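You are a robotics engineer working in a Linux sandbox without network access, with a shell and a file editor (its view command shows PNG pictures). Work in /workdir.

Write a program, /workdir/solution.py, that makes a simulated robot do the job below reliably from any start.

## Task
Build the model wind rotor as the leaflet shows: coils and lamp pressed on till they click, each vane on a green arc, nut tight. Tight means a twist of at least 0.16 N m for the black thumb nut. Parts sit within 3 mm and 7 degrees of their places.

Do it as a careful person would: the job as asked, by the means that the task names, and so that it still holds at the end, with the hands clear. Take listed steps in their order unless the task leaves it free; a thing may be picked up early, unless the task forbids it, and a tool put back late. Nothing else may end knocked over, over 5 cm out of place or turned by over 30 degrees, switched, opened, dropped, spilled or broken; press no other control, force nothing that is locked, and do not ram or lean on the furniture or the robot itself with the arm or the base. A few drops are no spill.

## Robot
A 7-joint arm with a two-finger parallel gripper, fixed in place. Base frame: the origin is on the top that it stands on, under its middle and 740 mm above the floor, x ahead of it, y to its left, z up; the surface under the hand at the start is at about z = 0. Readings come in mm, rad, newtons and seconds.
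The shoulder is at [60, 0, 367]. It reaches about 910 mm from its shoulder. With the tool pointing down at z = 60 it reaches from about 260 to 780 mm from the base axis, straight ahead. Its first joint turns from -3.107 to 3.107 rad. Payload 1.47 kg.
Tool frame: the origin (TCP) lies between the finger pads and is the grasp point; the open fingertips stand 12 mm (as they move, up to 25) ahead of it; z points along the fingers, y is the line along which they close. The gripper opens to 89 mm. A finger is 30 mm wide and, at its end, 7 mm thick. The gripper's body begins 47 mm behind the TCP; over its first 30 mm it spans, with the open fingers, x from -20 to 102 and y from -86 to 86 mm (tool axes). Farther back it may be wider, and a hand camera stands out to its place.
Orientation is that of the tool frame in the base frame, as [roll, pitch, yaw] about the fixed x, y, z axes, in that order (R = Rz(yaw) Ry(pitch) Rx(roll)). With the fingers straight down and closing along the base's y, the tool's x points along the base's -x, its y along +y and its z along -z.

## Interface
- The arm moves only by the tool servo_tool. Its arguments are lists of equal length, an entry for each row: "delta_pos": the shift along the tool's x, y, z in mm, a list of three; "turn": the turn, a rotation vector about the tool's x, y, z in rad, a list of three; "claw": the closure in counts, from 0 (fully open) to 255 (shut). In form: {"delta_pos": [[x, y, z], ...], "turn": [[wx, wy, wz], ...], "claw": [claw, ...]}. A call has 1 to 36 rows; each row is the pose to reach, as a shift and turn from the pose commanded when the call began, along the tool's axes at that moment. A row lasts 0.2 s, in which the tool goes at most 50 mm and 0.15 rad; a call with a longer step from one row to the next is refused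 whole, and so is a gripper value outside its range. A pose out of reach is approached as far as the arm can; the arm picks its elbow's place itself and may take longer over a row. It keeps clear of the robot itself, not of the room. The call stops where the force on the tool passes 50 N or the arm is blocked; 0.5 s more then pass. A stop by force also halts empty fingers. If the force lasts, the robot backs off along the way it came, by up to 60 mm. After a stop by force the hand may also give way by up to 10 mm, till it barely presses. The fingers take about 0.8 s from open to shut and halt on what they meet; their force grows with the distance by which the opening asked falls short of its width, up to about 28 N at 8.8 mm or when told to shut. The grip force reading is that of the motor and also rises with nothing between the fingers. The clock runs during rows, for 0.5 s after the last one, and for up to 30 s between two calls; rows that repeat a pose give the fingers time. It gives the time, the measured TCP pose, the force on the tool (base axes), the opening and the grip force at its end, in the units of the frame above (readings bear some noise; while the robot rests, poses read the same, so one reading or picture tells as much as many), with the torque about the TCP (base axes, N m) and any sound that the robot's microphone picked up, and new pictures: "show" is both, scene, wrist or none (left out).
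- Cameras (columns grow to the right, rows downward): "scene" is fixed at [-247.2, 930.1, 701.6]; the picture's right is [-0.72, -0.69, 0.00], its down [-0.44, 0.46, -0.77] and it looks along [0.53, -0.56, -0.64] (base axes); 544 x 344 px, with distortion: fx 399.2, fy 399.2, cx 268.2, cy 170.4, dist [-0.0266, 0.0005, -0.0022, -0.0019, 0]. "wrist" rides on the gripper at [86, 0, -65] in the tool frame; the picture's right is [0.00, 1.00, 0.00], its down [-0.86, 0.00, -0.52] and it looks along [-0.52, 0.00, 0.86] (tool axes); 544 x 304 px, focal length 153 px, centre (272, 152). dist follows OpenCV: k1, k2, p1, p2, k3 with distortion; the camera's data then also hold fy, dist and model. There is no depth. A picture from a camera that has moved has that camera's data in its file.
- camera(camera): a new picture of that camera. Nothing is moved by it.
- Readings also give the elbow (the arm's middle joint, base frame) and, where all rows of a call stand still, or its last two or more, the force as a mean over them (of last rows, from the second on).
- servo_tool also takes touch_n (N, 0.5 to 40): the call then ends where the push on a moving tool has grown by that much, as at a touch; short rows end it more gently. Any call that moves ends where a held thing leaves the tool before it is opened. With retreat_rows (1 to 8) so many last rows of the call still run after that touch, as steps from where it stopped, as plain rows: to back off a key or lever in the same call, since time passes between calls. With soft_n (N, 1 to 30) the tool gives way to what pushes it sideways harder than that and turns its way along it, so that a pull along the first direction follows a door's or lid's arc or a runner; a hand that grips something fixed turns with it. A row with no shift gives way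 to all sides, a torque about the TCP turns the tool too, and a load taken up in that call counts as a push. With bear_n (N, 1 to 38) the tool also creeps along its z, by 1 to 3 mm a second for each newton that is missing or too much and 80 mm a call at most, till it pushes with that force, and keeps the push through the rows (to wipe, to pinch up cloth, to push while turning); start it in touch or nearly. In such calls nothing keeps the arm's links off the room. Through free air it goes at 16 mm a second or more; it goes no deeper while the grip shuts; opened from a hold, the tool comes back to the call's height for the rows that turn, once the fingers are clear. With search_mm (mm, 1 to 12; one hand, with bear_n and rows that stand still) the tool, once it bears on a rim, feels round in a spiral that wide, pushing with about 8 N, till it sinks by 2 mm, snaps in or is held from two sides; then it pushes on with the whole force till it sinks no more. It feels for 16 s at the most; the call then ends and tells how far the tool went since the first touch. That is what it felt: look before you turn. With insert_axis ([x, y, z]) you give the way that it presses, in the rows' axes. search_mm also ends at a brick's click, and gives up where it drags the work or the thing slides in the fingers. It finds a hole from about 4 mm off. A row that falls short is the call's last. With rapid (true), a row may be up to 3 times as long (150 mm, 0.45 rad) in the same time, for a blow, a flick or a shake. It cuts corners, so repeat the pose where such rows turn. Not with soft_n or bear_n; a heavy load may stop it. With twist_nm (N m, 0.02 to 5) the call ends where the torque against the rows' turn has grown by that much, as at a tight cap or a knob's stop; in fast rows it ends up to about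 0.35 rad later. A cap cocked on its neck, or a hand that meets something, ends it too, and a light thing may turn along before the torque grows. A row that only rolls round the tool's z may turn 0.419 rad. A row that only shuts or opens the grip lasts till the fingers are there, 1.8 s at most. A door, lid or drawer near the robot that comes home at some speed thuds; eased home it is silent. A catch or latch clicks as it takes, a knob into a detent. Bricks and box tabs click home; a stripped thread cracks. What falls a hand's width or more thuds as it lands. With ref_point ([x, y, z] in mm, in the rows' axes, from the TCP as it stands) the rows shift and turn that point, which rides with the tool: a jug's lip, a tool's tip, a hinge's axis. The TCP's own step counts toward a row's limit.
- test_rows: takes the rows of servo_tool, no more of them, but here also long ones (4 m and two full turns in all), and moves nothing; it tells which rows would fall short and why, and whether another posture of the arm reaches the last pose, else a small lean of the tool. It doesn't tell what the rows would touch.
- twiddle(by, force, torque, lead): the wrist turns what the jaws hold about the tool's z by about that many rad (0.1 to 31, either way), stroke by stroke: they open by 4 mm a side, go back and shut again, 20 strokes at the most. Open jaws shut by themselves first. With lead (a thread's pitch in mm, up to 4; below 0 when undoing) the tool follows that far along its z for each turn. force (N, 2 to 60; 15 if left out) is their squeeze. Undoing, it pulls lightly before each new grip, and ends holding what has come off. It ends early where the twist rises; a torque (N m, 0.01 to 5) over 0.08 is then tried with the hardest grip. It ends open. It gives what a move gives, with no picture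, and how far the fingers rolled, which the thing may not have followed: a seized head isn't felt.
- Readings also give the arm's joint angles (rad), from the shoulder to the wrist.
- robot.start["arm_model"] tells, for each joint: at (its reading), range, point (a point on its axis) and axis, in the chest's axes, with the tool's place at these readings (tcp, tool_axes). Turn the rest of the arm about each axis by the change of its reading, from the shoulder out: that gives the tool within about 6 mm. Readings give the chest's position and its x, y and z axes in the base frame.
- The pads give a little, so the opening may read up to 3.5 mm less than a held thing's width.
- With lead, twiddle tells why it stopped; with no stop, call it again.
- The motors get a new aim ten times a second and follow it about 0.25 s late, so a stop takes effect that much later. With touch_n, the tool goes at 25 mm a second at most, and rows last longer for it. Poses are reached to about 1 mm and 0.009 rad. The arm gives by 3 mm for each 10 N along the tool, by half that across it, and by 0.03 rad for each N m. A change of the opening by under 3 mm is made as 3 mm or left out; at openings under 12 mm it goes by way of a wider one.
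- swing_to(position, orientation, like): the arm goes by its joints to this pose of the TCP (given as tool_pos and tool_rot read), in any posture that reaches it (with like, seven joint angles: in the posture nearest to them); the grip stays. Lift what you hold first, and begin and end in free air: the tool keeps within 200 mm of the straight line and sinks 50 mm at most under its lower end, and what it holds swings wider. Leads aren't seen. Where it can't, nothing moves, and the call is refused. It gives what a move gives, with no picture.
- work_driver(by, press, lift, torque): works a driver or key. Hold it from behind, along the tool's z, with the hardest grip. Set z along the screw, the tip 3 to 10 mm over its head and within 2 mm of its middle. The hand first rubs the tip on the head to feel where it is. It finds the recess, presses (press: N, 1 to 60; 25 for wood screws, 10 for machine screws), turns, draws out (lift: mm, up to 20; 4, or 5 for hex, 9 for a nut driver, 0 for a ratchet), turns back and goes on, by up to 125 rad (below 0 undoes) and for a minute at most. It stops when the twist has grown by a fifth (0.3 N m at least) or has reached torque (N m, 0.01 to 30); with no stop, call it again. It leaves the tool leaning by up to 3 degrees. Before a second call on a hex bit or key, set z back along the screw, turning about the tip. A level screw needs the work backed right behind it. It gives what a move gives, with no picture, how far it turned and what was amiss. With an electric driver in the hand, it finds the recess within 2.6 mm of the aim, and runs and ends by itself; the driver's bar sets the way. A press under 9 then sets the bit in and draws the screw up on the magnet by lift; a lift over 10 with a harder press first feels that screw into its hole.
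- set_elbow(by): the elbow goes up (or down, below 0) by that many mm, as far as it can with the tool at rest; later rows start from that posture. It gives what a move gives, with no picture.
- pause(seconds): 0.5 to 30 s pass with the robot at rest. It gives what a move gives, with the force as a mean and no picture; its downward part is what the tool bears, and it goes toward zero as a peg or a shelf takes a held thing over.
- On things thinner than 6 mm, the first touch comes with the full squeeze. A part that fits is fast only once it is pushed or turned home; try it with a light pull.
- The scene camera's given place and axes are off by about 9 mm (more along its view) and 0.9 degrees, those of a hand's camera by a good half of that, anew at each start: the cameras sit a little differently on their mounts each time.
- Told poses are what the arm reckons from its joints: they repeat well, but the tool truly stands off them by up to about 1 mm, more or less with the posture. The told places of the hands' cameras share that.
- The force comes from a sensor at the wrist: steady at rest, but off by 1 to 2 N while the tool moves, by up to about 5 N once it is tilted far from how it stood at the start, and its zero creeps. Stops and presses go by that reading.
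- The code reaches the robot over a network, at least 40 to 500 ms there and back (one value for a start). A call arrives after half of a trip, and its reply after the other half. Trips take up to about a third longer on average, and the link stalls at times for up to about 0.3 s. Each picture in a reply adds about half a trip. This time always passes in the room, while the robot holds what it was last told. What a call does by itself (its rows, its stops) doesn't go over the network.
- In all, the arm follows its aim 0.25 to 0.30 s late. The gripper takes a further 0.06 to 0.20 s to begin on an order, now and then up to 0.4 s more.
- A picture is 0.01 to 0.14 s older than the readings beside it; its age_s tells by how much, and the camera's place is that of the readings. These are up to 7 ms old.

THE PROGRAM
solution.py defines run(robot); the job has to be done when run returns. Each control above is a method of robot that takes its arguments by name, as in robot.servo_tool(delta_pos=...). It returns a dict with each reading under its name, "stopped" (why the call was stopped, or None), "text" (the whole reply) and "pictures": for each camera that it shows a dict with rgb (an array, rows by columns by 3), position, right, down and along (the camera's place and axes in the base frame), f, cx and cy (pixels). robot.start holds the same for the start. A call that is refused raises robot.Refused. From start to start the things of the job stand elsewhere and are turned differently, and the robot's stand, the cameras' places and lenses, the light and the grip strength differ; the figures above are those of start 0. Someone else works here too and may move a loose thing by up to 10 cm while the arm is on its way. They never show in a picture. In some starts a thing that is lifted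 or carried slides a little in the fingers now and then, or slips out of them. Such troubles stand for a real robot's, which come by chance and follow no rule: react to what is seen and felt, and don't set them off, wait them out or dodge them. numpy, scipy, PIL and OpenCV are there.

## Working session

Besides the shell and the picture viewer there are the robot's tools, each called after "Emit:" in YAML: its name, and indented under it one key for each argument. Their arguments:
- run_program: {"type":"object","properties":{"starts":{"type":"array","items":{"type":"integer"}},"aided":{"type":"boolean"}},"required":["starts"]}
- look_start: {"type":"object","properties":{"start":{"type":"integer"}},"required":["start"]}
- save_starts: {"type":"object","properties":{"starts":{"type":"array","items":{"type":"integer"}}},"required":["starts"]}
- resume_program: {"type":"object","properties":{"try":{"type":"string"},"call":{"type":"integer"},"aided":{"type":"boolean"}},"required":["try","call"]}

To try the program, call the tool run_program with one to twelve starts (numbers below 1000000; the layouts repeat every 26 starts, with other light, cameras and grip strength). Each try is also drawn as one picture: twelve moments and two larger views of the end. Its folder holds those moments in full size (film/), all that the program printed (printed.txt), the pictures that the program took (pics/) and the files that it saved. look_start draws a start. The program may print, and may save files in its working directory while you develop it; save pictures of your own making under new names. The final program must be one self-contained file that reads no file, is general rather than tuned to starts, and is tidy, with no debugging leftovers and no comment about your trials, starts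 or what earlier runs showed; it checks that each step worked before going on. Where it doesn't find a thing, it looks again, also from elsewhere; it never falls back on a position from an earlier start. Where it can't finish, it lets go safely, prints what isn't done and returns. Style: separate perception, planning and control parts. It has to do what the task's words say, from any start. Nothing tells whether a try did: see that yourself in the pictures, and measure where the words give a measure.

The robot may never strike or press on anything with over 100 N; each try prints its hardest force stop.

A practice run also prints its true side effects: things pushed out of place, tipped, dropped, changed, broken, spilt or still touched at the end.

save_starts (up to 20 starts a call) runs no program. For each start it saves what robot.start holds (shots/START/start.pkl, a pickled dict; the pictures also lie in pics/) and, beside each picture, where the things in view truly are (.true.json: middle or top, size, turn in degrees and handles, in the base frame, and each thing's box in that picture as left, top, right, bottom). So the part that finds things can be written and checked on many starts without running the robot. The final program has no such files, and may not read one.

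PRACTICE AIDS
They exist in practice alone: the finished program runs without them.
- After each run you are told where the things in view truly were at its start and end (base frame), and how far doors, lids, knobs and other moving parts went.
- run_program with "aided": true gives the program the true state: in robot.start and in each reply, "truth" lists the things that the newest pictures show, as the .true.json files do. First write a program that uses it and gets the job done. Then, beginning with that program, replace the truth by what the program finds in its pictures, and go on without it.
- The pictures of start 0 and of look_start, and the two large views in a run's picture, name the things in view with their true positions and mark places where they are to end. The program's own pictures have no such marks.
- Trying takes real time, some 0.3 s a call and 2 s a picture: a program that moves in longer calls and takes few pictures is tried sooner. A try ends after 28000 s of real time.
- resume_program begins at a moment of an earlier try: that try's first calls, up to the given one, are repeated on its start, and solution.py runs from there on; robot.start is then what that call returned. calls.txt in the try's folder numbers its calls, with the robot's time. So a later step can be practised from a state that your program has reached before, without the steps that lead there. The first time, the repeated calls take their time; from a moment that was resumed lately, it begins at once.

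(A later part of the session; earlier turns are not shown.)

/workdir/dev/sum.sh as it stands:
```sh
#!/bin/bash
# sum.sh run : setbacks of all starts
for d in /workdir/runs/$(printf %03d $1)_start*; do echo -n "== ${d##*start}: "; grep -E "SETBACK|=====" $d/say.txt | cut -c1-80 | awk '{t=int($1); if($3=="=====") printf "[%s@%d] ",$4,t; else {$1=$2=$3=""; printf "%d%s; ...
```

Emit:
run_program:
  starts: [94,95,99,101,102,104,86,100]
  aided: true

```text
start 94: the program crashed; ended at 2292 s after 1422 calls; force stops 0; side effects: none; picture: runs/026_start94/film.png
truly, at the start (base frame, mm): rotor base middle [257.0, 56.0, 92.0], turned 157.0 degrees; brass bearing middle [215.0, 435.0, 17.0], turned -90.0 degrees; black magnet disc middle [230.0, -336.0, 20.0], turned -87.0 degrees; white rotor plate middle [147.0, -217.0, 15.0], turned -87.0 degrees; green rotor plate middle [299.0, -209.0, 15.0], turned -87.0 degrees; spacer tube middle [395.0, -319.0, 35.0], turned -35.0 degrees; red collar middle [215.0, 375.0, 11.0], turned -90.0 degrees; rotor vane middle [357.0, 470.0, 18.0], turned 107.0 degrees; rotor vane middle [250.0, 210.0, 13.0], turned -87.0 degrees; rotor vane middle [413.0, 329.0, 20.0], turned -152.0 degrees; rotor vane middle [335.0, 360.0, 20.0], turned 124.0 degrees; copper coil middle [20.0, 367.0, 9.0], turned 77.0 degrees; copper coil middle [129.0, 449.0, 15.0], turned -20.0 degrees; copper coil middle [155.0, 253.0, 15.0], turned 151.0 degrees; copper coil middle [24.0, 255.0, 9.0], turned -15.0 degrees; yellow signal lamp middle [215.0, 255.0, 23.0], turned 90.0 degrees
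truly, at the end (base frame, mm): rotor base middle [257.0, 56.0, 92.0], turned 157.0 degrees; white rotor plate middle [256.0, 56.0, 60.0], turned 20.0 degrees; green rotor plate middle [383.0, 282.0, 23.0], turned 112.0 degrees; spacer tube middle [256.0, 56.0, 106.0], turned 61.0 degrees; red collar middle [215.0, 375.0, 11.0], turned -90.0 degrees; rotor vane middle [297.0, 76.0, 100.0], turned -160.0 degrees; rotor vane middle [235.0, 97.0, 100.0], turned -69.0 degrees; rotor vane middle [275.0, 15.0, 100.0], turned -69.0 degrees; rotor vane middle [214.0, 36.0, 100.0], turned -160.0 degrees; copper coil middle [291.0, 69.0, 31.0], turned 16.0 degrees; yellow signal lamp middle [205.0, 138.0, 39.0], turned 102.0 degrees; black thumb nut middle [199.0, 325.0, 14.0], turned 59.0 degrees; vane board middle [265.0, 345.0, 7.0], turned -90.0 degrees; leaflet middle [536.0, 40.0, 133.0], turned -90.0 degrees
  File "solution.py", line 2427, in add_next
    {LAMP: self.clip_on, COIL: self.clip_on, NUT: self.start_nut}.get(shape, self.stack)(shape, self.goal_for(shape))
    ~~~~~~~~~~~~~~~~~~~~~~~~~~~~~~~~~~~~~~~~~~~~~~~~~~~~~~~~~~~~~~~~~~~~~~~~~~~~~~~~~~~~^^^^^^^^^^^^^^^^^^^^^^^^^^^^^
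  File "solution.py", line 2352, in stack
    part, scene = self.install(shape, goal), self.scene
                  ~~~~~~~~~~~~^^^^^^^^^^^^^
  File "solution.py", line 2312, in install
    self.fetch(shape, goal)
    ~~~~~~~~~~^^^^^^^^^^^^^
  File "solution.py", line 2245, in fetch
    things = self.scene.loose(shape) or self.locate(shape, goal)
                                        ~~~~~~~~~~~^^^^^^^^^^^^^
  File "solution.py", line 2180, in locate
    if self.inspect(thing):
       ~~~~~~~~~~~~^^^^^^^
  File "solution.py", line 1822, in inspect
    views, others = self.look(thing.top - EZ * 6, 60, 2), scene.screens(thing)
                    ~~~~~~~~~^^^^^^^^^^^^^^^^^^^^^^^^^^^
  File "solution.py", line 1790, in look
    and self.scene.is_free([pose], self.arm.opening, self.load, ROUTE_MARGIN + 2) and self.go(pose)):
                                                                                      ~~~~~~~^^^^^^
  File "solution.py", line 1745, in go
    if not all(arm.cross(leg) for leg in legs) or not arm.reaches([corner, goal]):
           ~~~^^^^^^^^^^^^^^^^^^^^^^^^^^^^^^^^
  File "solution.py", line 1745, in <genexpr>
    if not all(arm.cross(leg) for leg in legs) or not arm.reaches([corner, goal]):
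               ~~~~~~~~~^^^^^
  File "solution.py", line 1679, in cross
    self.swing(piece[-1], posture(piece[-1]))
    ~~~~~~~~~~^^^^^^^^^^^^^^^^^^^^^^^^^^^^^^^
  File "solution.py", line 1669, in swing
    self.act("swing_to", position=place_of(pose).tolist(), orientation=angles.tolist(), like=joints.tolist())
    ~~~~~~~~^^^^^^^^^^^^^^^^^^^^^^^^^^^^^^^^^^^^^^^^^^^^^^^^^^^^^^^^^^^^^^^^^^^^^^^^^^^^^^^^^^^^^^^^^^^^^^^^^
  File "solution.py", line 1604, in act
    self.read(getattr(self.robot, control)(**arguments))
    ~~~~~~~~~^^^^^^^^^^^^^^^^^^^^^^^^^^^^^^^^^^^^^^^^^^^
  File "solution.py", line 1595, in read
    DBG.reply(reply)  #DBG
    ~~~~~~~~~^^^^^^^
  File "solution.py", line 197, in reply
    if DBG.time > 3200 or DBG.points and DBG.time > DBG.points[list(DBG.points)[-1]]['time'] + 900: raise RuntimeError('CAP')  #DBG
                                                                                                    ^^^^^^^^^^^^^^^^^^^^^^^^^
RuntimeError: CAP

start 95: the program ran to its end; ended at 2019 s after 1325 calls; force stops 0; side effects: none; picture: runs/026_start95/film.png
truly, at the start (base frame, mm): rotor base middle [374.0, 81.0, 92.0], turned -89.0 degrees; brass bearing middle [265.0, 485.0, 17.0], turned -90.0 degrees; black magnet disc middle [300.0, -267.0, 20.0], turned -80.0 degrees; white rotor plate middle [205.0, -158.0, 15.0], turned -80.0 degrees; green rotor plate middle [354.0, -133.0, 15.0], turned -80.0 degrees; spacer tube middle [411.0, -266.0, 41.0], turned -80.0 degrees; red collar middle [265.0, 425.0, 11.0], turned -90.0 degrees; rotor vane middle [353.0, 514.0, 20.0], turned 48.0 degrees; rotor vane middle [388.0, 427.0, 17.0], turned 6.0 degrees; rotor vane middle [397.0, 560.0, 15.0], turned -47.0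 degrees; rotor vane middle [277.0, 327.0, 16.0], turned 111.0 degrees; copper coil middle [56.0, 426.0, 9.0], turned 33.0 degrees; copper coil middle [188.0, 458.0, 15.0], turned 14.0 degrees; copper coil middle [124.0, 302.0, 9.0], turned -161.0 degrees; copper coil middle [68.0, 326.0, 9.0], turned -124.0 degrees; yellow signal lamp middle [437.0, 219.0, 11.0], turned 85.0 degrees
truly, at the end (base frame, mm): rotor base middle [368.0, 80.0, 92.0], turned -88.0 degrees; white rotor plate middle [367.0, 80.0, 60.0], turned 16.0 degrees; green rotor plate middle [367.0, 80.0, 151.0], turned 16.0 degrees; red collar middle [367.0, 79.0, 165.0], turned -179.0 degrees; rotor vane middle [410.0, 97.0, 100.0], turned 16.0 degrees; rotor vane middle [384.0, 37.0, 100.0], turned 105.0 degrees; rotor vane middle [324.0, 63.0, 100.0], turned -164.0 degrees; rotor vane middle [349.0, 123.0, 100.0], turned -73.0 degrees; yellow signal lamp middle [316.0, -3.0, 39.0], turned -19.0 degrees; black thumb nut middle [368.0, 80.0, 178.0], turned -156.0 degrees; leaflet middle [585.0, 90.0, 133.0], turned -90.0 degrees; disc board middle [289.0, -200.0, 13.0], turned -80.0 degrees
The rotor is built.

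start 99: the program ran to its end; ended at 1471 s after 973 calls; force stops 0; side effects: none; picture: runs/026_start99/film.png
truly, at the start (base frame, mm): rotor base middle [329.0, 56.0, 92.0], turned 85.0 degrees; brass bearing middle [271.0, 499.0, 17.0], turned -122.0 degrees; black magnet disc middle [315.0, -283.0, 20.0], turned -90.0 degrees; white rotor plate middle [239.0, -160.0, 15.0], turned -90.0 degrees; green rotor plate middle [391.0, -160.0, 15.0], turned -90.0 degrees; spacer tube middle [396.0, -361.0, 35.0], turned -137.0 degrees; red collar middle [265.0, 429.0, 11.0], turned -91.0 degrees; rotor vane middle [311.0, 529.0, 20.0], turned 10.0 degrees; rotor vane middle [273.0, 311.0, 16.0], turned 109.0 degrees; rotor vane middle [403.0, 548.0, 17.0], turned 23.0 degrees; rotor vane middle [366.0, 240.0, 17.0], turned 136.0 degrees; copper coil middle [187.0, 446.0, 15.0], turned 104.0 degrees; copper coil middle [119.0, 491.0, 9.0], turned 172.0 degrees; copper coil middle [119.0, 302.0, 9.0], turned 76.0 degrees; copper coil middle [91.0, 376.0, 9.0], turned -9.0 degrees; yellow signal lamp middle [330.0, 290.0, 16.0], turned -3.0 degrees
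truly, at the end (base frame, mm): rotor base middle [327.0, 56.0, 92.0], turned 85.0 degrees; white rotor plate middle [328.0, 56.0, 60.0], turned -82.0 degrees; green rotor plate middle [327.0, 56.0, 151.0], turned -82.0 degrees; red collar middle [327.0, 56.0, 165.0], turned -69.0 degrees; rotor vane middle [283.0, 45.0, 100.0], turned -172.0 degrees; rotor vane middle [317.0, 101.0, 100.0], turned -82.0 degrees; rotor vane middle [373.0, 68.0, 100.0], turned -172.0 degrees; yellow signal lamp middle [389.0, 131.0, 39.0], turned 62.0 degrees; black thumb nut middle [327.0, 56.0, 178.0], turned -87.0 degrees; leaflet middle [585.0, 90.0, 133.0], turned -90.0 degrees; vane board middle [314.0, 398.0, 7.0], turned -92.0 degrees
The rotor is built.

start 101: the program ran to its end; ended at 1668 s after 1051 calls; force stops 0; side effects: none; picture: runs/026_start101/film.png
truly, at the start (base frame, mm): rotor base middle [340.0, 90.0, 92.0], turned -90.0 degrees; brass bearing middle [265.0, 485.0, 17.0], turned -90.0 degrees; black magnet disc middle [302.0, -320.0, 20.0], turned -81.0 degrees; white rotor plate middle [207.0, -210.0, 15.0], turned -81.0 degrees; green rotor plate middle [357.0, -186.0, 15.0], turned -81.0 degrees; spacer tube middle [423.0, -348.0, 41.0], turned 32.0 degrees; red collar middle [283.0, 545.0, 5.0], turned 23.0 degrees; rotor vane middle [385.0, 528.0, 13.0], turned -101.0 degrees; rotor vane middle [424.0, 228.0, 10.0], turned -78.0 degrees; rotor vane middle [411.0, 401.0, 16.0], turned 96.0 degrees; rotor vane middle [332.0, 234.0, 10.0], turned 87.0 degrees; copper coil middle [210.0, 458.0, 15.0], turned -174.0 degrees; copper coil middle [69.0, 458.0, 9.0], turned 110.0 degrees; copper coil middle [104.0, 292.0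, 9.0], turned -62.0 degrees; copper coil middle [55.0, 286.0, 9.0], turned -92.0 degrees; yellow signal lamp middle [293.0, 322.0, 16.0], turned 107.0 degrees
truly, at the end (base frame, mm): rotor base middle [337.0, 89.0, 92.0], turned -89.0 degrees; white rotor plate middle [336.0, 90.0, 60.0], turned 15.0 degrees; green rotor plate middle [357.0, -186.0, 15.0], turned -81.0 degrees; spacer tube middle [337.0, 89.0, 106.0], turned 81.0 degrees; red collar middle [283.0, 545.0, 5.0], turned 23.0 degrees; rotor vane middle [293.0, 73.0, 100.0], turned -165.0 degrees; rotor vane middle [353.0, 46.0, 100.0], turned -76.0 degrees; rotor vane middle [320.0, 133.0, 100.0], turned 105.0 degrees; rotor vane middle [208.0, 229.0, 10.0], turned 92.0 degrees; copper coil middle [310.0, 115.0, 31.0], turned -157.0 degrees; yellow signal lamp middle [283.0, 8.0, 39.0], turned 25.0 degrees; black thumb nut middle [306.0, 392.0, 14.0], turned 104.0 degrees; vane board middle [314.0, 396.0, 7.0], turned -90.0 degrees
Giving up: the vane can't be taken
Not built in: vane, green plate, collar, thumb nut.

start 102: the program ran to its end; ended at 1888 s after 1218 calls; force stops 0; side effects: none; picture: runs/026_start102/film.png
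truly, at the start (base frame, mm): rotor base middle [337.0, -115.0, 92.0], turned -49.0 degrees; brass bearing middle [566.0, 191.0, 17.0], turned -135.0 degrees; black magnet disc middle [5.0, -397.0, 20.0], turned -130.0 degrees; white rotor plate middle [25.0, -254.0, 15.0], turned -130.0 degrees; green rotor plate middle [142.0, -351.0, 15.0], turned -130.0 degrees; spacer tube middle [79.0, -481.0, 41.0], turned -130.0 degrees; red collar middle [523.0, 148.0, 11.0], turned -135.0 degrees; rotor vane middle [708.0, 126.0, 18.0], turned 88.0 degrees; rotor vane middle [489.0, -26.0, 18.0], turned -105.0 degrees; rotor vane middle [646.0, 78.0, 24.0], turned 44.0 degrees; rotor vane middle [496.0, -120.0, 10.0], turned 55.0 degrees; copper coil middle [458.0, 341.0, 9.0], turned -71.0 degrees; copper coil middle [380.0, 270.0, 9.0], turned 149.0 degrees; copper coil middle [405.0, 125.0, 15.0], turned -174.0 degrees; copper coil middle [217.0, 215.0, 9.0], turned -143.0 degrees; yellow signal lamp middle [484.0, 46.0, 16.0], turned 50.0 degrees
truly, at the end (base frame, mm): rotor base middle [337.0, -115.0, 92.0], turned -49.0 degrees; white rotor plate middle [338.0, -116.0, 60.0], turned -125.0 degrees; green rotor plate middle [338.0, -116.0, 151.0], turned -125.0 degrees; red collar middle [337.0, -115.0, 165.0], turned -117.0 degrees; rotor vane middle [297.0, -94.0, 100.0], turned -33.0 degrees; rotor vane middle [378.0, -138.0, 100.0], turned -35.0 degrees; rotor vane middle [361.0, -75.0, 100.0], turned 55.0 degrees; yellow signal lamp middle [348.0, -212.0, 39.0], turned 168.0 degrees; black thumb nut middle [337.0, -115.0, 178.0], turned 125.0 degrees; leaflet middle [512.0, -315.0, 133.0], turned -135.0 degrees; vane board middle [538.0, 92.0, 7.0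], turned -135.0 degrees
The rotor is built.

start 104: the program ran to its end; ended at 2218 s after 1429 calls; force stops 0; side effects: none; picture: runs/026_start104/film.png
truly, at the start (base frame, mm): rotor base middle [327.0, 267.0, 92.0], turned -4.0 degrees; brass bearing middle [262.0, 701.0, 17.0], turned 134.0 degrees; black magnet disc middle [305.0, -91.0, 20.0], turned -87.0 degrees; white rotor plate middle [223.0, 28.0, 15.0], turned -87.0 degrees; green rotor plate middle [375.0, 35.0, 15.0], turned -87.0 degrees; spacer tube middle [398.0, -136.0, 41.0], turned 166.0 degrees; red collar middle [268.0, 659.0, 11.0], turned 167.0 degrees; rotor vane middle [329.0, 715.0, 18.0], turned 74.0 degrees; rotor vane middle [394.0, 447.0, 18.0], turned 27.0 degrees; rotor vane middle [477.0, 725.0, 15.0], turned -91.0 degrees; rotor vane middle [435.0, 601.0, 18.0], turned -94.0 degrees; copper coil middle [91.0, 649.0, 9.0], turned 85.0 degrees; copper coil middle [214.0, 672.0, 15.0], turned 37.0 degrees; copper coil middle [183.0, 566.0, 15.0], turned 12.0 degrees; copper coil middle [200.0, 505.0, 15.0], turned 90.0 degrees; yellow signal lamp middle [286.0, 479.0, 16.0], turned 86.0 degrees
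truly, at the end (base frame, mm): rotor base middle [323.0, 263.0, 92.0], turned -2.0 degrees; white rotor plate middle [323.0, 264.0, 60.0], turned -49.0 degrees; green rotor plate middle [324.0, 264.0, 151.0], turned -138.0 degrees; spacer tube middle [323.0, 263.0, 106.0], turned -110.0 degrees; red collar middle [324.0, 263.0, 165.0], turned 103.0 degrees; rotor vane middle [354.0, 298.0, 100.0], turned 42.0 degrees; rotor vane middle [289.0, 295.0, 100.0], turned -48.0 degrees; rotor vane middle [292.0, 229.0, 100.0], turned 42.0 degrees; rotor vane middle [357.0, 233.0, 100.0], turned 132.0 degrees; copper coil middle [298.0, 290.0, 31.0], turned 40.0 degrees; yellow signal lamp middle [402.0, 206.0, 39.0], turned -100.0 degrees; black thumb nut middle [323.0, 263.0, 178.0], turned 61.0 degrees; disc board middle [302.0, -23.0, 13.0], turned -87.0 degrees; leaflet middle [580.0, 216.0, 133.0], turned -92.0 degrees
The rotor is built.

start 86: the program crashed; ended at 2339 s after 1695 calls; force stops 0; side effects: rotor vane is still touched; picture: runs/026_start86/film.png
truly, at the start (base frame, mm): rotor base middle [261.0, -327.0, 92.0], turned 54.0 degrees; brass bearing middle [704.0, -280.0, 17.0], turned -145.0 degrees; black magnet disc middle [-112.0, -297.0, 20.0], turned -178.0 degrees; white rotor plate middle [8.0, -216.0, 15.0], turned -178.0 degrees; green rotor plate middle [14.0, -368.0, 15.0], turned -178.0 degrees; spacer tube middle [-153.0, -424.0, 41.0], turned 44.0 degrees; red collar middle [625.0, -265.0, 11.0], turned -180.0 degrees; rotor vane middle [742.0, -376.0, 18.0], turned 98.0 degrees; rotor vane middle [428.0, -430.0, 16.0], turned 89.0 degrees; rotor vane middle [714.0, -490.0, 15.0], turned 76.0 degrees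; rotor vane middle [480.0, -432.0, 28.0], turned -23.0 degrees; copper coil middle [605.0, -69.0, 9.0], turned -26.0 degrees; copper coil middle [708.0, -196.0, 15.0], turned 108.0 degrees; copper coil middle [530.0, -84.0, 9.0], turned -65.0 degrees; copper coil middle [478.0, -88.0, 9.0], turned -154.0 degrees; yellow signal lamp middle [479.0, -249.0, 16.0], turned 159.0 degrees
truly, at the end (base frame, mm): rotor base middle [260.0, -326.0, 92.0], turned 54.0 degrees; white rotor plate middle [260.0, -326.0, 60.0], turned -179.0 degrees; green rotor plate middle [127.0, -397.0, 27.0], turned -175.0 degrees; red collar middle [626.0, -265.0, 11.0], turned -180.0 degrees; rotor vane middle [306.0, -310.0, 112.0], turned 11.0 degrees; rotor vane middle [266.0, -372.0, 100.0], turned -89.0 degrees; rotor vane middle [215.0, -331.0, 100.0], turned -179.0 degrees; rotor vane middle [255.0, -280.0, 100.0], turned -88.0 degrees; yellow signal lamp middle [352.0, -293.0, 39.0], turned 126.0 degrees; black thumb nut middle [577.0, -298.0, 14.0], turned -27.0 degrees; leaflet middle [290.0, -585.0, 133.0], turned 180.0 degrees; vane board middle [596.0, -315.0, 7.0], turned -180.0 degrees; disc board middle [-44.0, -294.0, 13.0], turned -178.0 degrees
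", line 2470, in run
    work()
    ~~~~^^
  File "solution.py", line 2439, in build
    self.persist(self.add_next)
    ~~~~~~~~~~~~^^^^^^^^^^^^^^^
  File "solution.py", line 2457, in persist
    work()
    ~~~~^^
  File "solution.py", line 2427, in add_next
    {LAMP: self.clip_on, COIL: self.clip_on, NUT: self.start_nut}.get(shape, self.stack)(shape, self.goal_for(shape))
    ~~~~~~~~~~~~~~~~~~~~~~~~~~~~~~~~~~~~~~~~~~~~~~~~~~~~~~~~~~~~~~~~~~~~~~~~~~~~~~~~~~~~^^^^^^^^^^^^^^^^^^^^^^^^^^^^^
  File "solution.py", line 2352, in stack
    part, scene = self.install(shape, goal), self.scene
                  ~~~~~~~~~~~~^^^^^^^^^^^^^
  File "solution.py", line 2313, in install
    return self.put(goal)
           ~~~~~~~~^^^^^^
  File "solution.py", line 2056, in put
    self.plant(target)
    ~~~~~~~~~~^^^^^^^^
  File "solution.py", line 2018, in plant
    probes = self.plug(target, TOP_PROBES if from_top else CHORD_PROBES)
  File "solution.py", line 2009, in plug
    heights.append(probe(offset))
                   ~~~~~^^^^^^^^
  File "solution.py", line 2001, in probe
    self.hover(target @ offset, self.height_over(target))
    ~~~~~~~~~~^^^^^^^^^^^^^^^^^^^^^^^^^^^^^^^^^^^^^^^^^^^
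  File "solution.py", line 1968, in hover
    self.arm.trim(shifted(target, EZ * height) @ inverse(self.load.pose))
    ~~~~~~~~~~~~~^^^^^^^^^^^^^^^^^^^^^^^^^^^^^^^^^^^^^^^^^^^^^^^^^^^^^^^^
  File "solution.py", line 1659, in trim
    self.feel(pose, 6)
    ~~~~~~~~~^^^^^^^^^
  File "solution.py", line 1644, in feel
    return self.follow([pose], speed, touch_n=force, **options)
           ~~~~~~~~~~~^^^^^^^^^^^^^^^^^^^^^^^^^^^^^^^^^^^^^^^^^
  File "solution.py", line 1633, in follow
    if not self.send(rows[:count], **options):
           ~~~~~~~~~^^^^^^^^^^^^^^^^^^^^^^^^^
  File "solution.py", line 1618, in send
    self.act("servo_tool", **self.rows(poses), **options)
    ~~~~~~~~^^^^^^^^^^^^^^^^^^^^^^^^^^^^^^^^^^^^^^^^^^^^^
  File "solution.py", line 1604, in act
    self.read(getattr(self.robot, control)(**arguments))
    ~~~~~~~~~^^^^^^^^^^^^^^^^^^^^^^^^^^^^^^^^^^^^^^^^^^^
  File "solution.py", line 1595, in read
    DBG.reply(reply)  #DBG
    ~~~~~~~~~^^^^^^^
  File "solution.py", line 197, in reply
    if DBG.time > 3200 or DBG.points and DBG.time > DBG.points[list(DBG.points)[-1]]['time'] + 900: raise RuntimeError('CAP')  #DBG
                                                                                                    ^^^^^^^^^^^^^^^^^^^^^^^^^
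RuntimeError: CAP

start 100: the program ran to its end; ended at 1936 s after 1293 calls; force stops 0; side effects: none; picture: runs/026_start100/film.png
truly, at the start (base frame, mm): rotor base middle [333.0, 110.0, 92.0], turned -1.0 degrees; brass bearing middle [281.0, 476.0, 17.0], turned 155.0 degrees; black magnet disc middle [269.0, -324.0, 20.0], turned -99.0 degrees; white rotor plate middle [212.0, -191.0, 15.0], turned -99.0 degrees; green rotor plate middle [363.0, -214.0, 15.0], turned -99.0 degrees; spacer tube middle [381.0, -338.0, 41.0], turned 11.0 degrees; red collar middle [265.0, 425.0, 11.0], turned -90.0 degrees; rotor vane middle [324.0, 560.0, 10.0], turned -86.0 degrees; rotor vane middle [377.0, 257.0, 13.0], turned -89.0 degrees; rotor vane middle [422.0, 383.0, 21.0], turned -177.0 degrees; rotor vane middle [323.0, 334.0, 23.0], turned 80.0 degrees; copper coil middle [16.0, 488.0, 9.0], turned 17.0 degrees; copper coil middle [57.0, 412.0, 9.0], turned -86.0 degrees; copper coil middle [52.0, 322.0, 9.0], turned -157.0 degrees; copper coil middle [183.0, 380.0, 15.0], turned 58.0 degrees; yellow signal lamp middle [301.0, 306.0, 16.0], turned 95.0 degrees
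truly, at the end (base frame, mm): rotor base middle [332.0, 112.0, 92.0], turned -1.0 degrees; white rotor plate middle [331.0, 111.0, 60.0], turned -62.0 degrees; green rotor plate middle [331.0, 111.0, 151.0], turned -62.0 degrees; spacer tube middle [332.0, 111.0, 106.0], turned 87.0 degrees; red collar middle [331.0, 111.0, 165.0], turned -176.0 degrees; rotor vane middle [293.0, 85.0, 100.0], turned -152.0 degrees; rotor vane middle [305.0, 149.0, 100.0], turned -61.0 degrees; rotor vane middle [358.0, 73.0, 100.0], turned 119.0 degrees; rotor vane middle [369.0, 138.0, 100.0], turned -151.0 degrees; yellow signal lamp middle [411.0, 55.0, 39.0], turned -23.0 degrees; black thumb nut middle [332.0, 112.0, 178.0], turned -31.0 degrees; leaflet middle [585.0, 90.0, 133.0], turned -90.0 degrees; disc board middle [279.0, -257.0, 13.0], turned -99.0 degrees
The rotor is built.
```

```bash
cd /workdir; dev/sum.sh 26 | cut -c1-220 | head -150
```

```text
== 100: [-1@0] [0@110] [1@110] 256 lamp didn't click; [2@348] [3@434] [4@526] 559 a part was not where it had been; [5@641] [6@725] [7@796] [8@872] [9@945] [10@1005] [11@1133] [12@1232] [13@1394] 1425 fingers missed vane
== 101: [-1@0] [0@114] [1@174] [2@256] [3@342] [4@427] [5@505] [6@579] [7@638] [8@702] [9@755] 778 a part slipped out of fingers; [10@890] [11@1002] [12@1102] [13@1197] 1317 a part slipped out of fingers; 1351 vane can't
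== 102: [-1@0] [0@113] [1@113] [2@202] [3@275] [4@351] [5@446] [6@529] [7@600] [8@663] 685 a part slipped out of fingers; [9@757] [10@845] 929 a part slipped out of fingers; 969 a part slipped out of fingers; [11@1073] [
== 104: [-1@0] [0@103] [1@103] [2@185] [3@250] [4@322] [5@402] [6@478] [7@551] [8@607] [9@673] [10@724] [11@819] 850 fingers missed vane; 1040 vane doesn't stand in its holder; [12@1121] 1276 vane can't be taken; 1528 va
== 86: [-1@0] [0@132] [1@132] [2@216] [3@296] [4@373] [5@449] [6@522] [7@591] [8@648] [9@697] [10@756] [11@855] 983 a part was not where it had been; [12@1075] 1158 fingers missed vane; 1230 vane doesn't stand in its hol
== 94: [-1@0] [0@115] [1@115] [2@204] [3@295] [4@390] [5@483] [6@563] [7@635] [8@709] [9@782] [10@862] [11@1010] [12@1138] [13@1277] [14@1385] 1467 green plate didn't go on vanes' pins; 1558 green plate didn't go on vane
== 95: [-1@0] 23 base and boards weren't found; 51 base and boards weren't found; 77 base and boards weren't found; 104 base and boards weren't found; 131 base and boards weren't found; [0@248] [1@248] 291 a part was not
== 99: [-1@0] [0@108] [1@108] [2@212] [3@294] [4@359] [5@440] [6@516] [7@587] [8@649] [9@700] [10@760] [11@850] [12@940] [13@1038] [14@1135] [15@1197] [16@1254] [17@1468] [17@1470] 
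```

```bash
cd /workdir; ls runs/ | tail -5; ls runs/026*
```

```text
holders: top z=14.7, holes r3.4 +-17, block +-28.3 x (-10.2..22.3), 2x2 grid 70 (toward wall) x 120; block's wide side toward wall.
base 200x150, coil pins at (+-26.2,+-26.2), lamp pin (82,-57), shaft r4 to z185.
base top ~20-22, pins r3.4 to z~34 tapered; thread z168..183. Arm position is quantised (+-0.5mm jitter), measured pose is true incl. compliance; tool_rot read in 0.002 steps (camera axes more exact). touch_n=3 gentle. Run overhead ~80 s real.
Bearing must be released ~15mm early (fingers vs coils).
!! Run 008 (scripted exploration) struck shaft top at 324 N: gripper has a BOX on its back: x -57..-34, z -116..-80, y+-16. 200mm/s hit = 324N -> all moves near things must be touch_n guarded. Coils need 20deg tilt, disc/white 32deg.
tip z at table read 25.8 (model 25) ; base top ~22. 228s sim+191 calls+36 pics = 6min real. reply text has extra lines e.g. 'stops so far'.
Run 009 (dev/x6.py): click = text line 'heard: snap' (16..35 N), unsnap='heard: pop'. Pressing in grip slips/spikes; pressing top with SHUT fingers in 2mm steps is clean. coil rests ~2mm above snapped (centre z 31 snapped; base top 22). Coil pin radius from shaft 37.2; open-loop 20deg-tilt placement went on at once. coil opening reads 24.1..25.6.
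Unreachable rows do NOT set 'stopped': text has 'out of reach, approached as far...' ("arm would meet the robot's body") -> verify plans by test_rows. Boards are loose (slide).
Stand (same in base frame at all starts): x -125..145, y -125..215, z 60..100; pole (-85,170) r32. Shelf: underside z~650, front edge 80 in front of leaflet foot.
## Design
a_geometry, b_parts (Shape models), c_perception (View, Chart=top-down multi-view map + template match, contour fit), d_planning (analytic IK j3=0, clearance, route), e_control (Arm), f_task. Lines with '#DBG' are stripped for the final build.
Looks with vertical tool (wide FOV), pre-grasp picture verifies, in-hand picture detects slides. Lamp: tilted grasp straight onto its pin, release, press w/ shut fingers. relocate() when no feasible grasp.
026_start104
026_start86
026_start94
026_start95
026_start99
runs/026_start100:
calls.txt
film
film.png
log.pkl
pics
points.pkl
printed.txt
say.txt
solution.py

runs/026_start101:
calls.txt
film
film.png
log.pkl
pics
points.pkl
printed.txt
say.txt
solution.py

runs/026_start102:
calls.txt
film
film.png
log.pkl
pics
points.pkl
printed.txt
say.txt
solution.py

runs/026_start104:
calls.txt
film
film.png
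log.pkl
pics
points.pkl
printed.txt
say.txt
solution.py

runs/026_start86:
calls.txt
film
film.png
log.pkl
pics
points.pkl
printed.txt
say.txt
solution.py

runs/026_start94:
calls.txt
film
film.png
log.pkl
pics
points.pkl
printed.txt
say.txt
solution.py

runs/026_start95:
calls.txt
film
film.png
log.pkl
pics
points.pkl
printed.txt
say.txt
solution.py

runs/026_start99:
calls.txt
film
film.png
log.pkl
pics
points.pkl
printed.txt
say.txt
solution.py
```

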